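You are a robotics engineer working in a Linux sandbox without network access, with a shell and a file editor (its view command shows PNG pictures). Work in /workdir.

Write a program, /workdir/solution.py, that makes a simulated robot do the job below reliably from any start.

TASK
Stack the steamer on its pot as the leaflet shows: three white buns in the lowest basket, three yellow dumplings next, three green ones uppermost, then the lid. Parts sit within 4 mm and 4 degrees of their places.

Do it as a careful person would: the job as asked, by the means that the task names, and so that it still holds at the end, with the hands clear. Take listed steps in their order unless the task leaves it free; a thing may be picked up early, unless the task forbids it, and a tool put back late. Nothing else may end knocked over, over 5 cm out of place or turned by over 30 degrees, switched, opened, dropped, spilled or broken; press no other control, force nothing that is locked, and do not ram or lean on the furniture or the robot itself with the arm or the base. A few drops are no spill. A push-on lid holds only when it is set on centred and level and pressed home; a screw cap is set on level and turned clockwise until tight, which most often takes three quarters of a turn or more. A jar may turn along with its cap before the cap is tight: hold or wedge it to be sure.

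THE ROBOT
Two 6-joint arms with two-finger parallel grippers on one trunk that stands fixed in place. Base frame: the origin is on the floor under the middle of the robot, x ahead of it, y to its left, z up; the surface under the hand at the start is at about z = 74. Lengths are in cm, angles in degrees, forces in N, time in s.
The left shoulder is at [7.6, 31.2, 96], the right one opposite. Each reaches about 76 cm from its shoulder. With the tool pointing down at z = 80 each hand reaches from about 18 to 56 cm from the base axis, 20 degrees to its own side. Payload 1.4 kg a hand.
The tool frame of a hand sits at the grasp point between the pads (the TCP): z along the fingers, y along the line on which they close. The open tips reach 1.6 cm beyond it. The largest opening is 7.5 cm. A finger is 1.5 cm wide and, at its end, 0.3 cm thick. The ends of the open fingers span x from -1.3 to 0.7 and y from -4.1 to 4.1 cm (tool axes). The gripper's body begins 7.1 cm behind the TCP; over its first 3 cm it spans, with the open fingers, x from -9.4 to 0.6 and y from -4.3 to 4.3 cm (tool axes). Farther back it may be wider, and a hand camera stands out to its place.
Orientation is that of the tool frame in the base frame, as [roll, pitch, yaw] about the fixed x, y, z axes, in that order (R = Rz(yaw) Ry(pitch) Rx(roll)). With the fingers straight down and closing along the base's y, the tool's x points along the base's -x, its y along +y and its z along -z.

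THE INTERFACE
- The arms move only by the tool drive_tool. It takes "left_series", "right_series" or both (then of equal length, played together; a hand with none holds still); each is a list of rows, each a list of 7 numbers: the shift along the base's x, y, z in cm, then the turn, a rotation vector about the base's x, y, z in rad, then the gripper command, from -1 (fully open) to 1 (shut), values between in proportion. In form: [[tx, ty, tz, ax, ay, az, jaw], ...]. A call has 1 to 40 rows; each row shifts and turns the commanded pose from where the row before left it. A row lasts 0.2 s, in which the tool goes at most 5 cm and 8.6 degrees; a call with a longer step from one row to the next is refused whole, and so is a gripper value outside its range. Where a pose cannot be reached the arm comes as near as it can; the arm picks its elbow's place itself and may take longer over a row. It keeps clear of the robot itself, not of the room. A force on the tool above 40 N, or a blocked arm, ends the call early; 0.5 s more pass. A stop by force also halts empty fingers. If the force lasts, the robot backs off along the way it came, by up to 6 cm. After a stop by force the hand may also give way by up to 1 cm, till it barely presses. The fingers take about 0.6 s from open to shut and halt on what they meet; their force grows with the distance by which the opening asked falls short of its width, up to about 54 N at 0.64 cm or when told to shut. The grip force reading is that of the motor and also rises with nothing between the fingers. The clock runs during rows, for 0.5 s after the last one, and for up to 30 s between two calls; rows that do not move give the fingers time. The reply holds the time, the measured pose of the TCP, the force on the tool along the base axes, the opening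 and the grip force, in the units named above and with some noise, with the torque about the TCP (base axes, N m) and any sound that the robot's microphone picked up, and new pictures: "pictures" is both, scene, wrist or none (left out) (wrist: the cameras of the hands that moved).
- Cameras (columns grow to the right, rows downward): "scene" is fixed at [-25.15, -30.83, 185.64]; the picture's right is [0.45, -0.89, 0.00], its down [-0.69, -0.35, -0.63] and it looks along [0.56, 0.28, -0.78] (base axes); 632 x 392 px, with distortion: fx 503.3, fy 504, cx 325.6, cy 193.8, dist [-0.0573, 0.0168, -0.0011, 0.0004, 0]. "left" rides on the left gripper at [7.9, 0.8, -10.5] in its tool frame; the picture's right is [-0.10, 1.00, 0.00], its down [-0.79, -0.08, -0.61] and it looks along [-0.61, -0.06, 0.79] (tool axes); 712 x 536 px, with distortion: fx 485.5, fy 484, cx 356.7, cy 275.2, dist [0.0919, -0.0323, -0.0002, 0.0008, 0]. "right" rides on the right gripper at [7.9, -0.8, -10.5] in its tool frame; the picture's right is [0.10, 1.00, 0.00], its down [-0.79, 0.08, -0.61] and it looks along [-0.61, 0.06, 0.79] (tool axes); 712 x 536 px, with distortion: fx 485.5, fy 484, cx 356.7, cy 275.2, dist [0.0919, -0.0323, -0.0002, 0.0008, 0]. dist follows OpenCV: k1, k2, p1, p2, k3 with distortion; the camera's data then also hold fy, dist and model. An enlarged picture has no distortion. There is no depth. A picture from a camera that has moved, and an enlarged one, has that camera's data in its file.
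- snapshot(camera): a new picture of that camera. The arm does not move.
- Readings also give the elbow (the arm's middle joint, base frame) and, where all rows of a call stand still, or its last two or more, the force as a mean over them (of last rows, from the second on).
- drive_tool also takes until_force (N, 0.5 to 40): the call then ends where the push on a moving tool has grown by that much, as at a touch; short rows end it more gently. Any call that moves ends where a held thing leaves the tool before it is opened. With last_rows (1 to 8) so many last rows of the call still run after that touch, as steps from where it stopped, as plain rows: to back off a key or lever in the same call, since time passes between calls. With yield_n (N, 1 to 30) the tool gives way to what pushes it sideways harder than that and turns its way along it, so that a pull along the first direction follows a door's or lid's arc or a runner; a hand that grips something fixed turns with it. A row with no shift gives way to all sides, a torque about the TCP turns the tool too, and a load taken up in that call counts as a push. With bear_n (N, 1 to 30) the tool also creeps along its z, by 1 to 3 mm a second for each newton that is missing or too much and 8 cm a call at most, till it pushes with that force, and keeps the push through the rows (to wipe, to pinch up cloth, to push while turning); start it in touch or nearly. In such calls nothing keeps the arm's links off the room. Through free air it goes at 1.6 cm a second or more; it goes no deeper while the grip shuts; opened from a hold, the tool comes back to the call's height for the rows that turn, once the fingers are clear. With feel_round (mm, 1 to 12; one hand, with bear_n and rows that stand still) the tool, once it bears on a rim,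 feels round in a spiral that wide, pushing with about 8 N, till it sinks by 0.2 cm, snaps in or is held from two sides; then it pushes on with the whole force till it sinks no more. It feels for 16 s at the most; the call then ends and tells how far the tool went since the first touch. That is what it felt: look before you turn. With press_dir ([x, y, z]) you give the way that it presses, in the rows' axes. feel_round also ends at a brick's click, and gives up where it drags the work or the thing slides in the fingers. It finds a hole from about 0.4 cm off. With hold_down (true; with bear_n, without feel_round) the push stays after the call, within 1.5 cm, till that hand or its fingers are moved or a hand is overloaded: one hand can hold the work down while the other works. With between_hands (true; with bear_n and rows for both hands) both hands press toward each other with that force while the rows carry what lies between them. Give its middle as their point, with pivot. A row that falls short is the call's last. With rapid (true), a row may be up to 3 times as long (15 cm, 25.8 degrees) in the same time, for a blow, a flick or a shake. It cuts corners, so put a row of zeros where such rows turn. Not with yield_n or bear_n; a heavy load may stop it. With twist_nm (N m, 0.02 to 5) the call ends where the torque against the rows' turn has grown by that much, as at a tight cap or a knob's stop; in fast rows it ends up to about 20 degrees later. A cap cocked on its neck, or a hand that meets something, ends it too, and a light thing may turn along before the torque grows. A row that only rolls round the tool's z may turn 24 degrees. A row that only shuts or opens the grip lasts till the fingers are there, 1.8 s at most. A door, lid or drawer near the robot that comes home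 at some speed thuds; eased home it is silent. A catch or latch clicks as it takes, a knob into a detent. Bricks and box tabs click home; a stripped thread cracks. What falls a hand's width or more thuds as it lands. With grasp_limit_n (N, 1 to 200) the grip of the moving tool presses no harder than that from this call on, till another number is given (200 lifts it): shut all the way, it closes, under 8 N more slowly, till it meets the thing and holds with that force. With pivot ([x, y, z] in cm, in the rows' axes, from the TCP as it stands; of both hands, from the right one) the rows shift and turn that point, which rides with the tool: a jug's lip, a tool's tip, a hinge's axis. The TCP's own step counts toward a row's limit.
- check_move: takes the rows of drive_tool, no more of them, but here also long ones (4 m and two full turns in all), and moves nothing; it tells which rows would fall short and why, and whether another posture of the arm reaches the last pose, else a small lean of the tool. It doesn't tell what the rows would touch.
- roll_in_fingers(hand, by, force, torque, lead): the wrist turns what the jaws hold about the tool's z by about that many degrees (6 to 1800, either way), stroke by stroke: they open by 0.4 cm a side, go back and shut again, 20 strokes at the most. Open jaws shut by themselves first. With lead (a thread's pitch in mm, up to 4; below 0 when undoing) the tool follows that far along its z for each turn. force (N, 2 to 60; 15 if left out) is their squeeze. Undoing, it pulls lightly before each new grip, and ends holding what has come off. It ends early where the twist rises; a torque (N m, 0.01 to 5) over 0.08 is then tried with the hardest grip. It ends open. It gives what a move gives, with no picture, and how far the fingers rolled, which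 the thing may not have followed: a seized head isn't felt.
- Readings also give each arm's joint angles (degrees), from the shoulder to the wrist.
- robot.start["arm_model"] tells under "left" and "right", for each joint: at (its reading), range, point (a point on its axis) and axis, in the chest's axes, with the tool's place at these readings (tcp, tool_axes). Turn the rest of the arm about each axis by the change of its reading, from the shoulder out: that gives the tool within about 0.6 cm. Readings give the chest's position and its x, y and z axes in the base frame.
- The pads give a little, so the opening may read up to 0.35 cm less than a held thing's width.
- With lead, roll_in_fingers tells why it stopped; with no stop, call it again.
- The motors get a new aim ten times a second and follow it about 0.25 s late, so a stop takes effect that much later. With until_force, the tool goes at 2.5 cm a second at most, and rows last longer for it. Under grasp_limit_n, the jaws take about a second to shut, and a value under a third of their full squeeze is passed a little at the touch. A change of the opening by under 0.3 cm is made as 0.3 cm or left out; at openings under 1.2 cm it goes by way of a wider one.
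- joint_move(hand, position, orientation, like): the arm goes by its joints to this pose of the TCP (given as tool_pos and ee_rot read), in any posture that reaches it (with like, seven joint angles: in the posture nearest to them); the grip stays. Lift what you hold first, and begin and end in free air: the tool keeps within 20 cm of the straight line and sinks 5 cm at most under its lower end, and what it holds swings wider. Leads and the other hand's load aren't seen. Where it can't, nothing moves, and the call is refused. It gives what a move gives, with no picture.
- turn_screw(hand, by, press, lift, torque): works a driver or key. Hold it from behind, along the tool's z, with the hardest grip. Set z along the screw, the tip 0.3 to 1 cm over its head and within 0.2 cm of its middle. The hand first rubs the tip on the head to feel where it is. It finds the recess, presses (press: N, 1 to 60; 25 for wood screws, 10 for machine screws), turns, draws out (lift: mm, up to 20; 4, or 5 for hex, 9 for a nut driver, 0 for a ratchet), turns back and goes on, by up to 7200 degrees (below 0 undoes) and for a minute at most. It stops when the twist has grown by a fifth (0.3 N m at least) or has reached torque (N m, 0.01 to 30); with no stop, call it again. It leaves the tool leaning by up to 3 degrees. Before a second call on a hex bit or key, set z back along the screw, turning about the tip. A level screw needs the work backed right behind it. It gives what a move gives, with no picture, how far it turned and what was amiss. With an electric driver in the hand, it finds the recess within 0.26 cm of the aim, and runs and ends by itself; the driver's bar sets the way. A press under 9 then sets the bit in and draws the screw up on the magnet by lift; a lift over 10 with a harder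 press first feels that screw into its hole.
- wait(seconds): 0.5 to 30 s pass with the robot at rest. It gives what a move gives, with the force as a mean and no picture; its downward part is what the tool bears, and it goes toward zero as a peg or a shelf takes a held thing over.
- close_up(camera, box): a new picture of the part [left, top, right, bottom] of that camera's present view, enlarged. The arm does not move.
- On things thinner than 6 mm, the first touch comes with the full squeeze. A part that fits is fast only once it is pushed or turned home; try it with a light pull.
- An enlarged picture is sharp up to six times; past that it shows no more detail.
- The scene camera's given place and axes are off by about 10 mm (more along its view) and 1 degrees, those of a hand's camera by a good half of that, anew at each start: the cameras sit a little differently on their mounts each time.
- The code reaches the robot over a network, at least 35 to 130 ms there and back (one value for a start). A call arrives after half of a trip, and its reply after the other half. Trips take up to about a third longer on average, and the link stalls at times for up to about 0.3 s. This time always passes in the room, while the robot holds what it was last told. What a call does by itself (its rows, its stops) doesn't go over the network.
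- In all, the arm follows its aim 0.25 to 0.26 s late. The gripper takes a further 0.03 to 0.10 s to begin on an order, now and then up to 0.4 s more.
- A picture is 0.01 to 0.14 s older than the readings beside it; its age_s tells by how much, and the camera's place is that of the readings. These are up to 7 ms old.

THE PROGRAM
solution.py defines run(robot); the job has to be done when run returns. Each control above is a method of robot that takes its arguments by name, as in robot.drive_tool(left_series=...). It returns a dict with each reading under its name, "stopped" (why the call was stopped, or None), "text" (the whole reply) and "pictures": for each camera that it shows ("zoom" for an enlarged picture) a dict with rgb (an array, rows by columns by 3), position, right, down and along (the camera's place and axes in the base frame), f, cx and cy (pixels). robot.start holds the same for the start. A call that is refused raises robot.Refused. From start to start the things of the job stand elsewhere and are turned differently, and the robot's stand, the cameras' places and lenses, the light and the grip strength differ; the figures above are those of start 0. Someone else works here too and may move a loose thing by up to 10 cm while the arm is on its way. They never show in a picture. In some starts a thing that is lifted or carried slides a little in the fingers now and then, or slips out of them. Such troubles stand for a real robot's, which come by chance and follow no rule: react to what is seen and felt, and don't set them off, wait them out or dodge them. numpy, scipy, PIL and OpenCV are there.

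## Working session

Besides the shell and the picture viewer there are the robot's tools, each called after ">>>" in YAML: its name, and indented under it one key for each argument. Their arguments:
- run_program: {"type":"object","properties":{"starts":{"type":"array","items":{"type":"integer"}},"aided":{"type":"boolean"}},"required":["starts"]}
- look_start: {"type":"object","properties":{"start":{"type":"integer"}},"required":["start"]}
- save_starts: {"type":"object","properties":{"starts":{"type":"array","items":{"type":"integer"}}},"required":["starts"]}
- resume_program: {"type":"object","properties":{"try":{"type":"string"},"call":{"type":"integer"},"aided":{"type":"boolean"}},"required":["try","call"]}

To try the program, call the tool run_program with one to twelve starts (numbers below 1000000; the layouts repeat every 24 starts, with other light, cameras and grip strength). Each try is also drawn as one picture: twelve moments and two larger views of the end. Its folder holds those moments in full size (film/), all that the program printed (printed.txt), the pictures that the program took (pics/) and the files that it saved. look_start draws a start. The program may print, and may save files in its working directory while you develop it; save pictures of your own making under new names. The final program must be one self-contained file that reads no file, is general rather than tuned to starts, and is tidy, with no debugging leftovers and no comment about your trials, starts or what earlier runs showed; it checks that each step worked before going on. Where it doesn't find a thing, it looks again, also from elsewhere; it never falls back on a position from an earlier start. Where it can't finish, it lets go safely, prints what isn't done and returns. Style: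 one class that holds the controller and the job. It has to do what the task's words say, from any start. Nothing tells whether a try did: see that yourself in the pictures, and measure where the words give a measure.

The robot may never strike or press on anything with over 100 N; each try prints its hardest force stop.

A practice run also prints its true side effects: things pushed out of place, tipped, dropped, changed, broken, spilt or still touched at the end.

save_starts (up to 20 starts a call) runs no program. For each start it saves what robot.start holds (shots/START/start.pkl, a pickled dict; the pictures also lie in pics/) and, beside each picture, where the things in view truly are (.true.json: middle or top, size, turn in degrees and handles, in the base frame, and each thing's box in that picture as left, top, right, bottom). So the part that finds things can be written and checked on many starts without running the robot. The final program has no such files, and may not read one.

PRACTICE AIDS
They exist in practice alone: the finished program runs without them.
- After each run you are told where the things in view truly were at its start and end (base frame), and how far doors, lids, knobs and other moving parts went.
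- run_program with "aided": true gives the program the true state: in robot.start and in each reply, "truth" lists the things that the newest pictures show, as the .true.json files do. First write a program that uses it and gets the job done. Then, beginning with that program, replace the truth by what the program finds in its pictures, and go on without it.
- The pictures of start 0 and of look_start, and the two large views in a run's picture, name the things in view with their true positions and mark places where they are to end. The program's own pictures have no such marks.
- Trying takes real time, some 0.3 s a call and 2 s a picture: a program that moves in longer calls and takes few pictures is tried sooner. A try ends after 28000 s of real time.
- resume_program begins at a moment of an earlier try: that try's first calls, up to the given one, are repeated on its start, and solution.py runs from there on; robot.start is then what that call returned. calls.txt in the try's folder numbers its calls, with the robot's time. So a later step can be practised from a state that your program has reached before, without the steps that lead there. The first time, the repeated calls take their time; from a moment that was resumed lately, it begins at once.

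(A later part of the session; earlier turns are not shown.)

```bash
cd /workdir && wc -l src/*.py && cat src/a_head.py src/b_est.py
```

```text
  434 src/a_head.py
  343 src/b_est.py
  150 src/c_find.py
  238 src/d_plan.py
  167 src/e_move.py
  371 src/f_job.py
   74 src/z_dev.py
 1777 total
"""Stack the dumpling steamer on its pot as the leaflet shows.

Both hand cameras look at the table. One Kalman filter matches the outlines of the
parts to the pictures and so learns where the parts are and how each arm truly
differs from its readings. Every part is then picked, measured in the hand, set
down and checked, in the order of the leaflet. Lengths are in cm, angles in degrees.
"""
from contextlib import suppress

import cv2
import numpy as np
from numpy.linalg import inv, norm
from scipy.spatial.distance import cdist
from scipy.spatial.transform import Rotation


class Record:
    """A bundle of named values."""

    def __init__(self, **values):
        self.__dict__.update(values)


class Setback(Exception):
    """A step did not work out as planned."""


# ---------------------------------------------------------------- the robot
HANDS = ("left", "right")
OTHER = {"left": "right", "right": "left"}
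SIDE = {"left": 1, "right": -1}
UP = np.array([0.0, 0.0, 1.0])
AXES = np.eye(3)[[2, 1, 1, 1, 0, 2]]
UPPER_ARM, FOREARM, ELBOW_SET = 26.4, np.hypot(6, 24.5), np.arctan2(6, 24.5)
STRETCH = 51.0                                   # shoulder to wrist, just short of straight
JOINT_LOW = np.array([-100, -80, 15, -83, -82, -113])
JOINT_HIGH = np.array([100, 112, 165, 83, 82, 113])
FRICTION = np.array([0.33, 0.2, 0.5, 0.65, 0.58, 0.77])  # how far an unloaded joint trails its aim
DRAG = np.array([0, 0.14, 0.09, 0.35, 1.2, 0])           # and how much farther for each N m on it
DROOP = np.array([0, 0.04, 0.02, 0.1, 0.7, 0])           # how far it gives to each N m of the arm's weight
GIVE = np.array([0.7, 0.7, 0.7, 5.7, 5.7, 5.7])          # and to each N m of a load
DRIFT = np.array([0.03, 0.03, 0.03, 0.05, 0.05, 0.05])   # how far the commanded pose may stray from its record
SHOULDER_LIFT = np.eye(6)[1]
BACKLASH = np.array([0.13, 0.07, 0.02, 0.02, 0.08, 0.04])
LINK_MASSES = ((1, (0, 0, 13), 1.2), (2, (-5, 0, 12), 1.0), (3, (0, 0, 5), 0.45),
               (4, (0, 0, 1), 0.4), (5, (0, 0, 7), 0.7))
FULL_OPENING = 7.5
TRUNK_FRONT, TRUNK_TOP = 15.0, 94.0
ARM_MARGIN = 2.0                                 # extra room between the two arms
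VIEW_LEAD = 22.0                                 # from the fingers' line to the clear part of the picture
FINGERTIP = (0.55, 0.13, 1.6)                    # x, y beyond the pad, z

# What the filter learns about an arm, six numbers each: usual value and spread.
ARM_ERRORS = {
    "zero": (np.zeros(6), [2, 2, 2, 2.5, 2.5, 2.5]),
    "stand": (np.zeros(6), [1, 1, 1, 1, 1, 1]),
    "mount": (np.zeros(6), [0.5, 0.5, 0.5, 0.7, 0.7, 0.7]),
    "play": (BACKLASH, [0.05] * 6),
    "sag": ([0, 0.04, 0.03, 0.35, 0.8, 0.5], [0.01, 0.04, 0.04, 0.25, 0.4, 0.3]),
    "wobble": (np.zeros(6), [0.06, 0.06, 0.06, 0.1, 0.1, 0.1]),
    "illusion": (np.zeros(6), [0.1, 0.1, 0.1, 2, 2, 2]),   # how far off a dumpling seems between the fingers
}

# ---------------------------------------------------------------- the parts
TABLE, BOARD_TOP = 74.0, 75.2
FOOT, FLOOR = 0.8, 1.2                           # a basket's foot and slats, above its bottom
WALL = 7.55                                      # radius of the middle of a basket's wall
RING = 3.65                                      # radius on which the dumplings sit
LAYERS = ("bun", "shumai", "green")

# rings: (radius, height, half that shows it); hull: (radius, height) of a convex body;
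# solids: (inner radius, outer radius, bottom, top); spots: (radius, height) showing the tint.
SHAPES = {
    "pot": Record(
        radius=8.3, height=6.0, tint="plain", spots=[(7.8, 6.0)],
        rings=[(8.27, 6.0, "far"), (8.3, 6.0, "near"), (7.35, 5.82, "far face"), (7.42, 5.96, "near face")],
        sides=[], solids=[(7.3, 8.3, 0, 6.0), (0, 7.4, 0, 0.3)]),
    "basket": Record(
        radius=7.9, height=5.8, tint="yellow", spots=[(7.55, 5.8)],
        rings=[(8.0, 5.8, "far"), (7.97, 5.78, "near"), (7.28, 5.67, "far face"), (7.31, 5.74, "near face"),
               (7.97, 0.77, "near")],
        sides=[(7.95, 1.2, 5.5)], solids=[(7.2, 7.9, FOOT, 5.8), (0, 7.0, 0, FLOOR)]),
    "lid": Record(
        radius=7.9, height=5.9, tint="yellow", spots=[(5.0, 3.6)],
        rings=[(8.0, 2.93, "far"), (7.98, 2.98, "near"), (7.98, 0.79, "near")],
        sides=[(7.97, 1.1, 2.8)], solids=[(0, 7.9, FOOT, 3.1), (0, 5.0, 0, 3.8), (0, 3.0, 0, 4.1), (0, 1.2, 0, 5.9)]),
    "bun": Record(
        radius=2.3, height=3.4, tint="white", spots=[(1.0, 2.6)],
        hull=[(1.5, 0), (2.0, .3), (2.22, .8), (2.29, 1.35), (2.2, 1.95), (1.76, 2.55), (1.05, 2.97), (.48, 3.4)], sides=[],
        solids=[(0, 2.3, 0, 1.9), (0, 1.8, 0, 2.6), (0, 0.9, 0, 3.4)]),
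    "shumai": Record(
        radius=1.85, height=3.2, tint="pink", spots=[(0.8, 3.0)],
        hull=[(1.55, 0), (1.77, .3), (1.8, 1.0), (1.78, 2.9)], sides=[],
        solids=[(0, 1.85, 0, 3.2)]),
    "green": Record(
        radius=2.0, height=3.2, tint="green", spots=[(0.9, 2.4)],
        hull=[(1.3, 0), (1.75, .28), (1.95, .75), (2.0, 1.27), (1.92, 1.85), (1.54, 2.4), (.92, 2.8), (.42, 3.2)], sides=[],
        solids=[(0, 2.0, 0, 1.8), (0, 1.6, 0, 2.45), (0, 0.8, 0, 3.2)]),
}
HANDLE = np.array([(8.5, 2.2), (9.6, 2.05), (10.3, 1.3), (10.3, -1.3), (9.6, -2.05), (8.5, -2.2)])
HANDLE_HEIGHT, HANDLE_WIRE = 4.75, 0.33
BOARD_SIZE = np.array([40.0, 12.0])
LEAFLET_BEHIND, LEAFLET_LEAN, LEAFLET_TOP = 13.5, 0.45, 101.0
WORK_AREA = ((16, 94), (-32, 54))

# How a part is held: at which height, where on the fingers, how wide they then read, how hard; its mass (kg).
HOLDS = {
    "basket": Record(height=4.9, pinch=(0, 0, 0), width=0.62, force=35, mass=0.09),
    "lid": Record(height=5.25, pinch=(0, 0, 1.0), width=2.1, force=25, mass=0.08),
    "bun": Record(height=1.35, pinch=(0.35, 0, 1.05), width=4.05, force=4, mass=0.03),
    "shumai": Record(height=2.1, pinch=(0.3, 0, 0.85), width=3.08, force=4, mass=0.02),
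    "green": Record(height=1.27, pinch=(0.35, 0, 1.05), width=3.32, force=4, mass=0.02),
}
RELEASE = 0.9                                    # how much wider the fingers go to let go
DROPS = (0.1, 0.45, 0.8)                         # heights over the slats at which a dumpling may be let go
LIFT = 3.5                                       # how far above its grip a hand is clear of a part
PARTS = {"basket": 3, "lid": 1, "pot": 1, "green": 3, "shumai": 3, "bun": 3}

# Tolerances of a trim: shifts along and turns about x, y, z.
ROUGH = (0.25, 0.25, 0.6, 2.5, 2.5, 2.5)
GRASPING = (0.15, 0.15, 0.18, 2.5, 2.5, 2.5)
AIMING = (0.08, 0.08, 0.2, 3, 3, 3)
SETTING = (0.14, 0.14, 0.45, 5, 5, 5)
SEATING = (0.09, 0.09, 0.2, 1.3, 1.3, 1.3)

# How far a placed part may be off: sideways, in height, in tilt and in the turn of its slats.
SOFT_LIMITS, LIMITS, TASK_LIMITS = (0.28, 0.4, 10, 1), (0.24, 0.25, 2.5, 2), (0.4, 0.4, 4, 4)

# Tool poses well above the table: place, heading, tilt.
PARKED = {"left": ((27, 44, 98), 0, 10), "right": ((28, -30, 98), 0, 10)}
SURVEY = {
    "left": (((44, 20, 98), -35, 12), ((50, 30, 94), -70, 15), ((58, 34, 97), 5, 32), ((60, 20, 96), -10, 35),
             ((52, 8, 98), -35, 25), ((36, 8, 95), -75, 12)),
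    "right": (((40, 2, 96), 45, 18), ((52, -4, 98), 45, 32), ((42, -14, 97), 0, 14), ((27, -10, 96), 50, 2),
              ((30, 2, 96), 20, 14), ((44, 2, 94), 80, 25)),
}
SEARCH_PLACES = ((50, 16), (36, 0), (60, 30), (74, 34), (76, 16), (62, 2), (48, -14), (28, -10), (36, -24))

OUTLINE_ERROR = np.array([0.03, 0.03, 0.03, 0.2, 0.2, 0.2])
SOFT_OUTLINE_ERROR = np.array([0.05, 0.05, 0.05, 3, 3, 3])

# Spreads of a thing's pose: shifts along x, y, z and tilts about x, y.
STANDING = (1.0, 1.0, 0.02, 0.1, 0.1)            # newly found on a flat top
NUDGED = (0.5, 0.5, 0.05, 0.5, 0.5)              # touched where it stands
CARRIED = (0.08, 0.04, 0.08, 0.8, 0.8)           # after a move in the fingers
SLID = (0.7, 0.7, 0.7, 6, 6)                     # after a slide in the fingers


# ---------------------------------------------------------------- geometry
def frame(shift=(0, 0, 0), turn=(0, 0, 0)):
    """Transforms from shifts and rotation vectors. Like all helpers here, it takes stacks."""
    shift, turn = np.broadcast_arrays(np.asarray(shift, float), np.asarray(turn, float))
    pose = np.zeros(shift.shape[:-1] + (4, 4))
    rotation = Rotation.from_rotvec(np.radians(turn).reshape(-1, 3)).as_matrix()
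    pose[..., :3, :3] = rotation.reshape(shift.shape[:-1] + (3, 3))
    pose[..., :3, 3] = shift
    pose[..., 3, 3] = 1
    return pose


def nudge(six):
    return frame(six[..., :3], six[..., 3:])


def spin(axis, angle):
    return frame(turn=np.asarray(angle, float)[..., None] * np.eye(3)[axis])


def apply(pose, points):
    return np.asarray(points) @ np.swapaxes(pose[..., :3, :3], -1, -2) + pose[..., None, :3, 3]


def step(start, end):
    """The shift and the rotation vector, in outer axes, from one pose to another."""
    rotation = end[..., :3, :3] @ np.swapaxes(start[..., :3, :3], -1, -2)
    turn = Rotation.from_matrix(rotation.reshape(-1, 3, 3)).as_rotvec(degrees=True)
    return np.concatenate([end[..., :3, 3] - start[..., :3, 3], turn.reshape(rotation.shape[:-1])], -1)


def unit(vectors):
    return vectors / np.maximum(norm(vectors, axis=-1, keepdims=True), 1e-9)


def level(angle):
    angle = np.radians(angle)
    return np.stack([np.cos(angle), np.sin(angle), 0 * angle], -1)


def bearing(vector):
    return np.degrees(np.arctan2(vector[..., 1], vector[..., 0]))


def wrap(angle, period=360):
    return (angle + period / 2) % period - period / 2


def grid(*axes):
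    return [a.ravel() for a in np.meshgrid(*axes, indexing="ij")]


def tool_pose(place, heading, tilt):
    """Fingers down, then raised by tilt toward heading; the camera hangs below and behind."""
    return frame(place) @ spin(2, heading) @ spin(1, 180 - np.asarray(tilt, float))


# ---------------------------------------------------------------- the arm as it reads
def shoulder(hand):
    return np.array([6.0, 30.0 * SIDE[hand], 96.0])


def links(hand, joints):
    """The frames of the six joints and of the tool."""
    origins = (shoulder(hand), (2, 0, 0), (0, 0, UPPER_ARM), (-6, 0, 24.5), (0, 0, 7.41), (0, 0, 0))
    frames = [np.eye(4)]
    for i, origin in enumerate(origins):
        frames.append(frames[-1] @ frame(origin, joints[..., i, None] * AXES[i]))
    return frames[1:] + [frames[-1] @ frame((4.4, 0, 16.62))]


def forward(hand, joints):
    return links(hand, joints)[-1]


def inverse(hand, pose):
    """Joint angles for a tool pose, and the room left to the arm's limits (below 0: out of reach)."""
    x_axis, z_axis = pose[..., :3, 0], pose[..., :3, 2]
    wrist = pose[..., :3, 3] - 4.4 * x_axis - 16.62 * z_axis - shoulder(hand)
    swing = bearing(wrist)
    ahead, across = level(swing), level(swing + 90)
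    pitch = np.arctan2((z_axis * ahead).sum(-1), z_axis[..., 2]) % (2 * np.pi)
    out = norm(wrist[..., :2], axis=-1) - 2 - 7.41 * np.sin(pitch)
    up = wrist[..., 2] - 7.41 * np.cos(pitch)
    span = np.hypot(out, up)
    bend = np.arccos(np.clip((span ** 2 - UPPER_ARM ** 2 - FOREARM ** 2) / (2 * UPPER_ARM * FOREARM), -1, 1))
    lean = np.arctan2(out, up) - np.arctan2(FOREARM * np.sin(bend), UPPER_ARM + FOREARM * np.cos(bend))
    unrolled = ahead * np.cos(pitch)[..., None] - np.sin(pitch)[..., None] * UP
    roll = np.arctan2((np.cross(unrolled, x_axis) * z_axis).sum(-1), (unrolled * x_axis).sum(-1))
    yaw = -np.arcsin(np.clip((z_axis * across).sum(-1), -1, 1))
    elbow = bend + ELBOW_SET
    joints = np.degrees(np.stack([np.radians(swing), lean, elbow, pitch - lean - elbow, yaw, roll], -1))
    room = np.minimum(joints - JOINT_LOW, JOINT_HIGH - joints).min(-1) / 5
    return joints, np.minimum(room, STRETCH - span)


def weight_torques(hand, joints, masses=LINK_MASSES):
    frames = links(hand, joints)
    torques = np.zeros(joints.shape)
    for link, centre, mass in masses:
        centre = apply(frames[link], [centre])[..., 0, :]
        for j in range(min(link + 1, 6)):
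            moment = np.cross(centre - frames[j][..., :3, 3], (0, 0, -0.0981 * mass))
            torques[..., j] += (moment * (frames[j][..., :3, :3] @ AXES[j])).sum(-1)
    return torques


def above(hand, pose, height, tip=0):
    """Tool poses raised by a height and tipped up on the way, as a stretched arm has to lift them."""
    place = pose[..., :3, 3]
    sideways = level(bearing(place - shoulder(hand)) - 90)
    return frame(place + height * UP, np.asarray(0.9 * height + tip)[..., None] * sideways) @ frame(-place) @ pose


def finger(side, opening):
    """Points on the edges of one wedge-shaped finger, in the tool frame."""
    low, high = np.arange(1.6, -7.1, -0.43), np.array([1.6, 1, 0.3, -0.5, -1.4, -2.4, -3.9, -5, -7])
    z = np.r_[low, high]
    x = np.r_[0.65 + 0 * low, np.interp(-high, [-1.6, 0.3, 2.4, 3.9, 5, 7], [-0.7, -2.3, -4.4, -6.2, -8.6, -9.4])]
    thickness = np.interp(-z, [-1.6, -0.8, 1.1, 2.5, 7], [0.3, 0.45, 0.52, 1.05, 2.4])
    return np.vstack([np.c_[x, side * (opening / 2 + t), z] for t in (0 * z, thickness)])


# ---------------------------------------------------------------- pictures
def project(view, points):
    """Pixels of points given in the camera's frame."""
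    depth = np.maximum(points[..., 2], 1.0)
    x, y = points[..., 0] / depth, points[..., 1] / depth
    k1, k2, p1, p2 = view.distortion[:4]
    r2 = np.minimum(x * x + y * y, 1.5)
    gain = 1 + r2 * (k1 + k2 * r2)
    return np.stack([x * gain + 2 * p1 * x * y + p2 * (r2 + 2 * x * x),
                     y * gain + 2 * p2 * x * y + p1 * (r2 + 2 * y * y)], -1) * view.focal + view.centre


def lookup(image, pixels, *layer):
    """Values of an image (or of layers of a stack of images) at the nearest pixels."""
    rows, columns = image.shape[-2:]
    return image[(*layer, np.clip(pixels[..., 1] + 0.5, 0, rows - 1).astype(int),
                  np.clip(pixels[..., 0] + 0.5, 0, columns - 1).astype(int))]


def edge_maps(soft):
    """For eight directions, how surely an edge runs near each pixel (fine and coarse), and the grain."""
    gx, gy = (cv2.Sobel(soft, cv2.CV_32F, *order, scale=0.125) for order in ((1, 0), (0, 1)))
    xx, xy, yy = (cv2.blur((a * b).sum(2), (3, 3)) for a, b in ((gx, gx), (gx, gy), (gy, gy)))
    grain = max(0.12, 2.5 * float(np.sqrt(np.percentile(xx + yy, 30))))
    fine, coarse = [], []
    for c, s, _ in level(np.arange(8) * 22.5).tolist():
        across = c * c * xx + 2 * c * s * xy + s * s * yy
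        strength = np.sqrt(np.maximum(across - 4 * (xx + yy - across), 0))
        sure = (255 * strength / (strength + grain)).astype(np.uint8)
        fine.append(cv2.blur(sure, (3, 3)))
        coarse.append(cv2.blur(cv2.dilate(sure, np.ones((7, 7))), (5, 5)))
    return np.array(fine), np.array(coarse), grain


def tint_maps(rgb):
    """Which pixels have which colour, with the greys of the picture taken as neutral."""
< truncated lines 317-529 >
...variance = np.pad(self.state, (0, 5)), np.pad(self.covariance, (0, 5))
        thing = Record(part=slice(size, size + 5), kind=kind, hand=None, misses=0, slats=0.0, slats_doubt=np.inf)
        self.things.append(thing)
        self.reset(thing, frame(place), spread)
        return thing

    def reset(self, thing, pose, spread, hand=None):
        """Forget where a thing was, and expect it near this pose in the room or in a hand."""
        thing.origin, thing.hand = pose, hand
        self.forget(thing.part, np.diag(spread) ** 2)

    def forget(self, part, covariance):
        self.state[part] = self.covariance[part] = self.covariance[:, part] = 0
        self.covariance[part, part] = covariance

    def loosen(self, thing, spread):
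        """Allow that a thing has moved, and with it what is stacked on it."""
        motion = np.zeros((len(self.state), 5))
        motion[thing.part] = np.diag(spread)
        for rider in self.riders(thing):
            motion[rider.part][:3] = (inv(rider.origin) @ thing.origin)[:3, :3] @ motion[thing.part][:3]
        self.covariance = self.covariance + motion @ motion.T

    def riders(self, thing):
        """The placed parts that rest on a thing, directly or not."""
        direct = [slot.thing for slot in self.slots if slot.thing and slot.below.thing is thing]
        return direct + [rider for part in direct for rider in self.riders(part)]

    def leave(self, thing, height, spread):
        """Hand a held thing over to the room, level at a height. Its place keeps its tie to the arm's errors."""
        pose = self.pose(thing)
        origin = frame((*pose[:2, 3], height), bearing(pose[:3, 0]) * UP)
        change = np.eye(len(self.state))
        change[thing.part] = 0
        change[thing.part][:2] = self.slopes(lambda state: (inv(origin) @ self.pose(thing, state))[..., :2, 3])[1]
        self.covariance = change @ self.covariance @ change.T
        self.state[thing.part] = 0
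        thing.origin, thing.hand = origin, None
        self.loosen(thing, spread)

    def slopes(self, function):
        values = function(self.state + np.vstack([0 * self.state, 0.01 * np.eye(len(self.state))]))
        return values[0], (values[1:] - values[0]).T / 0.01

    def correct(self, predict, measured, noise):
        """An iterated Kalman update with a measurement of predict(state)."""
        before = self.state
        for _ in range(3):
            expected, slopes = self.slopes(predict)
            gain = np.linalg.solve(slopes @ self.covariance @ slopes.T + noise, slopes @ self.covariance).T
            self.state = before + gain @ (measured - expected + slopes @ (self.state - before))
        self.covariance = self.covariance - gain @ slopes @ self.covariance
        self.covariance = (self.covariance + self.covariance.T) / 2

    # ------------------------------------------------------------ seeing
    def develop(self, hand, picture):
        rgb = np.asarray(picture["rgb"])
        soft = cv2.GaussianBlur(np.sqrt(rgb.astype(np.float32)), (0, 0), 0.8)
        fine, coarse, grain = edge_maps(soft)
        return Record(hand=hand, posture=dict(self.posture), soft=soft, fine=fine, coarse=coarse, grain=grain,
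                      tints=tint_maps(rgb), distortion=picture["dist"], seen=[],
                      focal=np.array([picture["f"], picture["fy"]]), centre=np.array([picture["cx"], picture["cy"]]))

    def enter(self, view):
        """Go to the moment of a view, and mark the pixels that the robot itself does not cover."""
        self.assume(view.posture)
        view.pose = self.camera(view.hand)
        view.clear = np.zeros(view.soft.shape[:2], np.uint8)
        view.clear[6:-60, 6:-6] = 1
        for hand in HANDS:
            into_view = inv(view.pose) @ self.tool(hand)
            for side in (-1, 1):
                points = apply(into_view, finger(side, self.posture[hand].opening))
                if points[:, 2].min() > 2:
                    hull = cv2.convexHull(project(view, points).astype(np.int32))
                    cv2.fillConvexPoly(view.clear, hull, 0)
                    cv2.polylines(view.clear, [hull], True, 0, 8)
        centres, radii = self.bulk(OTHER[view.hand], self.posture[OTHER[view.hand]].joints)
        centres = apply(inv(view.pose), centres)
        for centre, pixel, radius in zip(centres, project(view, centres), radii):
            if centre[2] > 4 and abs(pixel).max() < 2000:
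                cv2.circle(view.clear, pixel.astype(int).tolist(), int(radius * view.focal[0] / centre[2]), 0, -1)

    def unhidden(self, view, points, skip=None):
        """Which of these points in the room no known thing hides."""
        shown = np.ones(len(points), bool)
        for thing in self.things:
            if thing is not skip:
                local = apply(inv(self.pose(thing)), np.vstack([points, view.pose[:3, 3]]))
                shown &= ~blocks(thing.kind, local[:-1], local[-1])
        return shown

    def visible(self, view, kind, pose, skip=None):
        """The part of an outline that no part hides, for a pose in the camera's frame."""
        eye = inv(pose)[:3, 3]
        points, tangents = outline(kind, eye)
        keep = self.unhidden(view, apply(view.pose @ pose, points), skip) & (apply(pose, points)[:, 2] > 4)
        if kind not in LAYERS:
            keep &= ~blocks(kind, points, eye)
        return points[keep], tangents[keep]

    def hunt(self, view, pose, spread, points, tangents):
        """The change of pose, within its spread, that lays an outline best on the picture's edges."""
        best, factor = np.zeros(6), np.linalg.cholesky(spread)
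        trials = self.random.normal(size=(40, 6)) @ factor.T
        blur = np.median(project(view, apply(pose @ nudge(trials), points)).std(0).max(1))
        count, width = int(np.clip(25 * blur ** 2, 200, 5000)), 1.5
        while blur * width > 1.5:
            trials = best + width * self.random.normal(size=(count, 6)) @ factor.T
            trials[count // 2] = best
            maps = view.coarse if blur * width > 6 else view.fine
            total, shown = edge_score(view, maps, pose @ nudge(trials), points, tangents)
            oddness = (np.linalg.solve(factor, trials.T) ** 2).sum(0)
            best = trials[np.argmax(total / np.maximum(shown, 0.7 * shown[count // 2] + 1) - 0.003 * oddness)]
            count, width = 400, 0.55 * width
        return best

    def match(self, view, thing, least_support=0.55, most_oddness=40):
        """Fit a thing's outline to a view and learn from it. True if found, None if out of sight."""
        def apparent(state):
            illusion = pinched * state[..., self.arms[view.hand].errors["illusion"]]
            return inv(self.camera(view.hand, state)) @ self.pose(thing, state) @ nudge(illusion)

        def relative(state):
            return step(np.eye(4), inv(pose) @ apparent(state))

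        soft = thing.kind in LAYERS
        pinched = soft and thing.hand == view.hand
        view.pose = self.camera(view.hand)
        pose = apparent(self.state)
        points, tangents = self.visible(view, thing.kind, pose, thing)
        needed = 14 if pinched else 18 if soft else 40
        if lookup(view.clear, project(view, apply(pose, points))).sum() < needed or pose[2, 3] > 60:
            return None
        error = np.diag(SOFT_OUTLINE_ERROR if soft else OUTLINE_ERROR) ** 2
        size_error = inv(pose)[:3, 3] * (0.008 if pinched else 0.02 if soft else 0.002)
        error[:3, :3] += np.outer(size_error, size_error)
        slopes = self.slopes(relative)[1]
        spread = slopes @ self.covariance @ slopes.T + error
        spread[5], spread[:, 5], spread[5, 5] = 0, 0, 1e-4
        change = self.hunt(view, pose, spread, points, tangents)
        scale = max(1.0, 25 / pose[2, 3]) * (1.5 if soft else 1)
        for reach in (3.5, 2.5, 2, 2):
            points, tangents = self.visible(view, thing.kind, pose @ nudge(change), thing)
            pixels, normals = edge_pixels(view, pose @ nudge(change), points, tangents)
            keep = lookup(view.clear, pixels) > 0
            if keep.sum() < 0.7 * needed:
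                return None
            points, pixels, normals = points[keep], pixels[keep], normals[keep]
            offsets, found = trace(view, pixels, normals, reach * scale)
            moved = project(view, apply(pose @ nudge(change + 0.01 * np.eye(6)), points))
            rows, more = ((moved - pixels) * normals).sum(2).T / 0.01, np.zeros(6)
            for _ in range(4):
                misfit = offsets - rows @ more
                weights = found / (1 + (misfit / (0.3 * reach * scale)) ** 2) / (0.7 * scale) ** 2
                certainty = rows.T @ (rows * weights[:, None]) + 1e-4 * np.eye(6)
                pull = rows.T @ (weights * offsets)
                more = np.linalg.solve(certainty + inv(spread), pull - inv(spread) @ change)
            change = change + more
        support = np.mean(found & (abs(misfit) < 1.2 * scale))
        oddness = change @ inv(spread) @ change
        view.log = getattr(view, "log", []) + [(thing, support, oddness, len(points), pixels, found)]  # DEV
        if support < least_support or oddness > most_oddness:
            return False
        self.correct(relative, change - more + np.linalg.solve(certainty, pull), inv(certainty) + error)
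        return True

    def study(self, view):
        """Match all known things to a view, the best known first. One that does not fit may have moved a little."""
        self.enter(view)
        view.seen = []
        doubt = np.diag(self.covariance)
        for thing in sorted(self.things, key=lambda t: (bool(t.hand), t.kind in LAYERS, doubt[t.part][:3].sum())):
            found = self.match(view, thing, most_oddness=20)
            if found is False:
                before = self.covariance
                self.loosen(thing, SLID if thing.hand else NUDGED)
                found = self.match(view, thing, least_support=0.7, most_oddness=20)
                if not found:
                    self.covariance = before
                    thing.misses += 1
            if found:
                thing.misses = 0
                view.seen.append(thing)
        for thing in view.seen:
            if thing.kind == "basket" and not self.riders(thing):
                self.read_slats(view, thing)
        return view

    def learn_fingertips(self, views):
        """The fingertips stay dark in all views of a camera; they tell how it sits on the hand."""
        view = views[0]
        mean = np.mean([v.soft.mean(2) for v in views], 0)
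        opening = view.posture[view.hand].opening
        for side in (-1, 1):
            tip = np.array([FINGERTIP]) * (1, side, 1) + (0, side * opening / 2, 0)
            column, row = project(view, apply(inv(self.mount(view.hand)), tip))[0].astype(int)
            top, left = max(row - 80, 0), max(column - 80, 0)
            window = mean[top:row + 120, left:column + 80]
            dark = window < (np.percentile(window, 8) + np.percentile(window[:60], 50)) / 2
            labels = cv2.connectedComponents(dark.astype(np.uint8))[1]
            rows, columns = np.nonzero(labels == np.bincount(labels[-1], labels[-1] > 0).argmax())
            if rows.min() > 0:
                pixel = (left + columns[rows < rows.min() + 3].mean(), top + rows.min())
                self.correct(lambda state: project(view, apply(inv(self.mount(view.hand, state)), tip))[..., 0, :],
                             np.array(pixel), 2.0 ** 2 * np.eye(2))

    def coloured_spots(self, view):
        """The green dumplings and the pink tops of the yellow ones: (kind, height, pixel, place)."""
        spots = []
        for kind, height, radius in (("green", 1.5, 1.85), ("shumai", 2.8, 1.2)):
            mask = cv2.morphologyEx(view.tints[SHAPES[kind].tint].astype(np.uint8), cv2.MORPH_CLOSE, np.ones((5, 5)))
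            _, _, boxes, centres = cv2.connectedComponentsWithStats(mask)
            for (left, top, width, tall, area), pixel in zip(boxes[1:], centres[1:]):
                ray = view.pose[:3, :3] @ np.r_[(pixel - view.centre) / view.focal, 1]
                depth = (BOARD_TOP + height - view.pose[2, 3]) / min(ray[2], -0.1)
                size = max(width, tall) * depth / view.focal[0] / 2
                whole = min(left, top) > 0 and view.clear[top:top + tall, left:left + width].mean() > 0.97
                if whole and area > 0.6 * width * tall and 0.7 < size / radius < 1.4 and depth < 55:
                    spots.append((kind, height, pixel, view.pose[:3, 3] + depth * ray - (0, 0, height)))
        return spots

    def rough_in(self, views):
        """Bring the arms' errors down to millimetres, with the coloured dumplings as landmarks."""
        for view in views:
            self.enter(view)
            spots = self.coloured_spots(view)
            pairs = [(i, thing, self.place(thing) - spot[3]) for i, spot in enumerate(spots)
                     for thing in self.things if thing.kind == spot[0]]
            shifts = np.array([shift for _, _, shift in pairs]).reshape(-1, 3)
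            known = {}
            if len(pairs) and norm(shifts, axis=1).min() < 10:
                agree = norm(shifts[:, None] - shifts, axis=2) < 2.5
                best = np.argmax(agree.sum(1) - norm(shifts, axis=1) / 5 - 9 * (norm(shifts, axis=1) > 10))
                known = {i: thing for (i, thing, _), same in zip(pairs, agree[best]) if same}
            for i in sorted(range(len(spots)), key=lambda i: i not in known):
                kind, height, pixel, place = spots[i]
                thing = known.get(i) or self.add(kind, place, (10, 10, 0.1, 0.1, 0.1))
                self.correct(lambda state: project(view, apply(
                    inv(self.camera(view.hand, state)) @ self.pose(thing, state), [(0, 0, height)]))[..., 0, :],
                    pixel, 2.5 ** 2 * np.eye(2))
        self.things = []

    def bulk(self, hand, joints):
        """Balls (centres, radii) that cover an arm's links, gripper body and camera."""
        lens = self.mount(hand)[:3]
        balls = [(-0.6, y, -8.5, 1.6) for y in (-4.5, -1.5, 1.5, 4.5)]
        balls += [(x, y, -8.5, 2.0) for x in (-4, -8) for y in (-4, 0, 4)]
        balls += [(-4.4, 0, z, 3.4) for z in (-11.5, -14.5, -17.5)]
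        balls += [(*(lens[:, 3] - behind * lens[:, 2]), radius) for behind, radius in ((0.6, 1.2), (2.3, 1.8))]
        balls += [(x, 0, -12.3, 0.9) for x in (0.5, 2.5, 4.5, 6.5)]
        balls = np.array(balls)
        frames = links(hand, joints + self.state[self.arms[hand].errors["zero"]])
        centres = [apply(self.tool(hand, joints=joints), balls[:, :3]),
                   apply(frames[1], [(0, 0, z) for z in (14, 20, UPPER_ARM)]),
                   apply(frames[2], [(-6, 0, z) for z in (0, 6, 12, 18, 24.5)]), apply(frames[3], [(0, 0, 4)])]
        return np.concatenate(centres, -2), np.r_[balls[:, 3], [4.0] * 9]
```

```bash
cd /workdir && cat src/c_find.py src/z_dev.py mk.sh
```

```text
    # ------------------------------------------------------------ finding things
    def find_board(self, views):
        """The board is the dark rectangle of its size."""
        x, y = (np.arange(*span, 0.5) for span in WORK_AREA)
        places = np.stack([*grid(x, y), np.full(x.size * y.size, BOARD_TOP)], 1)
        dark, shown = np.zeros((2, len(places)))
        for view in views:
            points = apply(inv(view.pose), places)
            pixels = project(view, points)
            clear = (lookup(view.clear, pixels) > 0) & (points[:, 2] > 10) & (points[:, 2] < 60)
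            dark += clear & lookup(view.tints["dark"] & ~view.tints["yellow"], pixels)
            shown += clear
        darkness = np.where(shown > 0, dark / np.maximum(shown, 1), 0.3).reshape(x.size, y.size)
        best = -np.inf
        offsets = np.stack(np.meshgrid(*[np.arange(-24, 24.1, 0.5)] * 2, indexing="ij"), -1)
        for angle in np.arange(0, 180, 1.5):
            beyond = (abs(offsets @ spin(2, angle)[:2, :2]) - BOARD_SIZE / 2).max(2)
            inside, around = (beyond < 0) & (beyond > -3), (beyond > 0) & (beyond < 2)
            fit = cv2.filter2D(darkness, -1, inside / inside.sum() - around / around.sum()).ravel()
            if fit.max() > best:
                best, self.board = fit.max(), frame(places[fit.argmax()], angle * UP)

    def beyond_board(self, points):
        return (abs(apply(inv(self.board), points)[..., :2]) - BOARD_SIZE / 2).max(-1)

    def free_places(self, kind, centre=None, reach=np.inf):
        """Places where a part could stand: on the table, the board or the slats of an open basket."""
        x, y = grid(*(np.arange(*span, 0.35) for span in WORK_AREA))
        places = np.c_[x, y, np.full(len(x), TABLE)]
        if centre is not None:
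            places = places[norm(places[:, :2] - centre[:2], axis=1) < reach]
        if kind in LAYERS:
            places[self.beyond_board(places) < 0, 2] = BOARD_TOP
        radius = SHAPES[kind].radius
        free = np.ones(len(places), bool)
        for thing in sorted(self.things, key=lambda t: self.place(t)[2]):
            apart = norm(places[:, :2] - self.place(thing)[:2], axis=1)
            free &= apart > 0.85 * (radius + SHAPES[thing.kind].radius)
            if kind in LAYERS and thing.kind == "basket":
                within = apart < WALL - 0.85 * radius
                places[within, 2] = self.place(thing)[2] + FLOOR
                free |= within
        return places[free]

    def search(self, kind, views, places):
        """How well a part at each of these places fits the views, by its colour and its outline."""
        shape = SHAPES[kind]
        spots = np.vstack([radius * level(np.arange(0, 360, 60.0)) + height * UP for radius, height in shape.spots])
        tinted, tint_count, edges, edge_count = np.zeros((4, len(places)))
        in_range = []
        for view in views:
            points = apply(inv(view.pose), places[:, None] + spots)
            pixels = project(view, points)
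            clear = (lookup(view.clear, pixels) > 0) & (points[..., 2] > 8) & (points[..., 2] < 55)
            tinted += (clear & lookup(view.tints[shape.tint], pixels)).sum(1)
            tint_count += clear.sum(1)
            in_range.append(clear.sum(1) >= 3)
        colour = tinted / np.maximum(tint_count, 6)
        cells = np.round(places / (6, 6, 0.5)) @ (1e6, 1e3, 1)
        for cell in np.unique(cells[colour > 0.4]):
            members = np.flatnonzero((cells == cell) & (colour > 0.4))
            for view, near in zip(views, in_range):
                some = members[near[members]]
                if len(some):
                    poses = inv(view.pose) @ frame(places[some])
                    points, tangents = self.visible(view, kind, inv(view.pose) @ frame(places[some].mean(0)))
                    every = 1 if kind in LAYERS else 3
                    total, shown = edge_score(view, view.coarse, poses, points[::every], tangents[::every])
                    edges[some] += total
                    edge_count[some] += shown
        return edges / (edge_count + 8) * np.minimum(0.4 + 0.8 * colour, 1)

    def discover(self, kind, views, count, centre=None, reach=np.inf):
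        """Add up to count parts of a kind that the views show, and return them."""
        places = self.free_places(kind, centre, reach)
        scores = self.search(kind, views, places)
        found = []
        for _ in range(count + 3):
            if len(found) == count or scores.max(initial=0) < 0.5:
                break
            place = places[scores.argmax()]
            before = self.state.copy(), self.covariance.copy()
            thing = self.add(kind, place)
            votes = []
            for view in views:
                self.enter(view)
                votes.append(self.match(view, thing))
            print("discover", kind, place, round(scores.max(), 2), votes.count(True), votes.count(False))  # DEV
            good = votes.count(True) > votes.count(False)
            if good:
                found.append(thing)
            else:
                self.things.remove(thing)
                self.state, self.covariance = before
            scores[norm(places - place, axis=1) < (1.7 * SHAPES[kind].radius if good else 1.2)] = 0
        return found

    def read_slats(self, view, basket):
        """Learn the way in which a basket's slats run: along it, the shade of its floor changes least."""
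        x, y = np.meshgrid(*[np.arange(-6.2, 6.21, 0.1)] * 2)
        pose = inv(self.camera(view.hand)) @ self.pose(basket)
        points = np.c_[x.ravel(), y.ravel(), np.full(x.size, FLOOR)]
        pixels = project(view, apply(pose, points))
        shown = self.unhidden(view, apply(self.pose(basket), points)) & (lookup(view.clear, pixels) > 0)
        shown = cv2.erode((shown.reshape(x.shape) & (np.hypot(x, y) < 6.2)).astype(np.float32), np.ones((7, 7)))
        if shown.sum() < 1200:
            return
        floor = cv2.remap(view.soft.mean(2), pixels.reshape(*x.shape, 2).astype(np.float32), None, cv2.INTER_LINEAR)
        usual = cv2.GaussianBlur(floor * shown, (0, 0), 5) / (cv2.GaussianBlur(shown, (0, 0), 5) + 1e-6)
        shade, points = (floor - usual)[shown > 0], points[shown.ravel() > 0]

        def explained(angle):
            strips = (points @ level(angle + 90) * 10 + 70).astype(int)
            return (np.bincount(strips, shade) ** 2 / (np.bincount(strips) + 3)).sum() / (shade @ shade + 1e-9)

        angles = max(np.arange(0, 180, 2.0), key=explained) + np.arange(-3, 3.1, 0.5)
        shares = np.array([explained(angle) for angle in angles])
        weights = np.maximum(shares - 0.9 * shares.max(), 0) + 1e-9
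        doubt = 0.5 + 1000 / shown.sum()
        view.slats = getattr(view, "slats", []) + [(basket, weights @ angles / weights.sum(), shares.max(), shown.sum())]  # DEV
        if shares.max() > 0.45:
            surprise = wrap(weights @ angles / weights.sum() - basket.slats, 180)
            gain = 1 / (1 + doubt / max(basket.slats_doubt, (surprise / 3) ** 2))
            basket.slats, basket.slats_doubt = basket.slats + gain * surprise, gain * doubt

    def slat_bearing(self, basket):
        return bearing(self.pose(basket)[:3, :3] @ level(basket.slats))

    def read_handles(self, views, pot):
        """The bearing of the pot's handles, taken so that the pot's back is away from the robot."""
        shares = np.linspace(0.1, 0.9, 4)[:, None, None]
        wire = (HANDLE[:-1] + shares * np.diff(HANDLE, axis=0)).reshape(-1, 2)
        wire = np.c_[np.vstack([wire, -wire]), np.full(2 * len(wire), HANDLE_HEIGHT)]
        tangents = np.tile(unit(np.pad(np.diff(HANDLE, axis=0), ((0, 0), (0, 1)))), (8, 1))
        angles = bearing(self.place(pot)) + np.arange(0, 180, 1.0)
        scores = np.zeros(len(angles))
        for view in views:
            self.enter(view)
            if self.match(view, pot):
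                for i, angle in enumerate(angles):
                    pose = inv(self.camera(view.hand)) @ frame(self.place(pot), angle * UP)
                    eye = inv(pose)[:3, 3]
                    keep = ~blocks("pot", wire, eye)
                    for side in (-1, 1):
                        edge = wire + side * HANDLE_WIRE * unit(np.cross(tangents, eye - wire))
                        scores[i] += edge_score(view, view.fine, pose[None], edge[keep], tangents[keep])[0][0]
        near = (scores.argmax() + np.arange(-3, 4)) % len(angles)
        weights = scores[near] - scores[near].min() + 1e-9
        return angles[scores.argmax()] + weights @ np.arange(-3, 4) / weights.sum()



# ======================================================================== DEV
import pickle, time, traceback
np.set_printoptions(precision=2, suppress=True, linewidth=190)
KIND = {'steamer pot': 'pot', 'steamer basket': 'basket', 'steamer lid': 'lid', 'pork bun': 'bun', 'shumai dumpling': 'shumai', 'cabbage dumpling': 'green'}
LOG = open('dev.log', 'w')
def log(*a):
    print(*a, file=LOG, flush=True)
_print = print
def print(*a, **k):
    _print(*a, **{'file': LOG, 'flush': True, **k})
def overlay(v):
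    im = v.rgb[..., ::-1].copy()
    cs, _ = cv2.findContours(v.clear, cv2.RETR_LIST, cv2.CHAIN_APPROX_SIMPLE); cv2.drawContours(im, cs, -1, (255, 128, 0), 1)
    for th, sup, odd, n, px, f in getattr(v, 'log', []):
        for u, k in zip(px, f): cv2.circle(im, tuple((u * 16).astype(int).tolist()), 14, (0, 0, 255) if k else (255, 0, 255), -1, cv2.LINE_AA, 4)
        cv2.putText(im, '%s %.2f %.0f' % (th.kind[:2], sup, odd), tuple((px.mean(0) - (35, 0)).astype(int).tolist()), 0, .5, (255, 0, 0) if sup > .55 and odd < 40 else (0, 255, 255), 2)
    return im
class Spy:
    def __init__(s, robot):
        s.r = robot; s.start = robot.start; s.Refused = robot.Refused; s.n = 0; s.truth = None; s.clock = 0; s.last = robot.start
    def __getattr__(s, name):
        def call(**k):
            r = getattr(s.r, name)(**k); s.n += 1
            if name == 'snapshot': s.truth = r.get('truth')
            if 'clock' in r: s.clock = r['clock']; s.last = r
            return r
        return call
class Dev(Steamer):
    shots = 0; moves = []
    def develop(self, hand, picture):
        v = super().develop(hand, picture); v.rgb = np.asarray(picture['rgb']); v.truth = self.robot.truth; v.n = self.robot.n; return v
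    def true_of(self, v, th):
        c = [t for t in v.truth or [] if KIND.get(t['name']) == th.kind]
        mid = apply(self.pose(th), [(0, 0, SHAPES[th.kind].height / 2)])[0]
        if not c: return None, mid
        t = min(c, key=lambda t: norm(np.array(t['centre']) - mid - getattr(self, 'gauge', 0)))
        return (t if norm(np.array(t['centre']) - mid) < 6 else None), mid
    def study(self, v):
        v.log = []
        super().study(v)
        if self.pot is not None:
            im = overlay(v); cv2.imwrite('v%03d.jpg' % v.n, im, [cv2.IMWRITE_JPEG_QUALITY, 85])
            s = []
            t, mid = self.true_of(v, self.pot)
            if t: self.gauge = np.array(t['centre']) - mid
            for th, sup, odd, n, px, f in v.log:
                x = '%s%s %.2f/%.0f' % (th.kind[:2], '*' if th.hand else '', sup, odd) + ('' if any(th is o for o in v.seen) else ' MISS')
                t, mid = self.true_of(v, th)
                if t and (th.hand or norm(mid[:2] - self.place(self.pot)[:2]) < 8 or norm(mid - self.tool(v.hand)[:3, 3]) < 10):
                    x += ' e%s tl%.0f/%s' % ((mid + getattr(self, 'gauge', 0) - t['centre']).round(2), np.degrees(np.arccos(min(1, self.pose(th)[2, 2]))), t['tilt'])
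                    s.append(x)
                elif 'MISS' in x or not v.truth and th.hand: s.append(x)
            print('   look', v.n, v.hand[0], 't%.0f' % self.robot.clock, len(v.seen), '|', ' | '.join(s))
        return v
    def drive(self, hand, path, pace):
        q0 = self.posture[hand].joints; a0 = self.arms[hand].aim
        super().drive(hand, path, pace)
        self.moves.append(dict(hand=hand, q0=q0, a0=a0, path=np.array(path), q=self.posture[hand].joints, aim=self.arms[hand].aim, n=self.robot.n, load=self.arms[hand].load and self.arms[hand].load.kind, held=self.arms[hand].load and self.own_pose(self.arms[hand].load)))
    def settle(self, hand, goal, tolerance, point=(0, 0, 0), **k):
        def err(): return step(self.tool(hand, joints=self.sunk(hand, goal, point) if k.get('hovering') else None) @ frame(point), goal @ frame(point))
        n = self.robot.n; e0 = err()
        ok = super().settle(hand, goal, tolerance, point, **k)
        print('   settle' + 'H' * k.get('hovering', 0), self.robot.n, ok, self.robot.n - n, e0, '->', err())
        return ok
def run(robot):
    S = Dev(Spy(robot)); t0 = time.process_time()
    try:
        EXPERIMENT(S) if 'EXPERIMENT' in globals() else S.run()
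    except Exception:
        print(traceback.format_exc()); _print(traceback.format_exc()[-600:])
    pickle.dump(S.moves, open('moves.pkl', 'wb'))
    _print('calls', S.robot.n, 'clock', S.robot.clock, 'cpu %.0f' % (time.process_time() - t0))
#!/bin/bash
# usage: mk.sh [experiment file]
cd /workdir; cat src/[a-y]_*.py src/z_dev.py $1 > solution.py; python -c "import ast;ast.parse(open('solution.py').read())"
```

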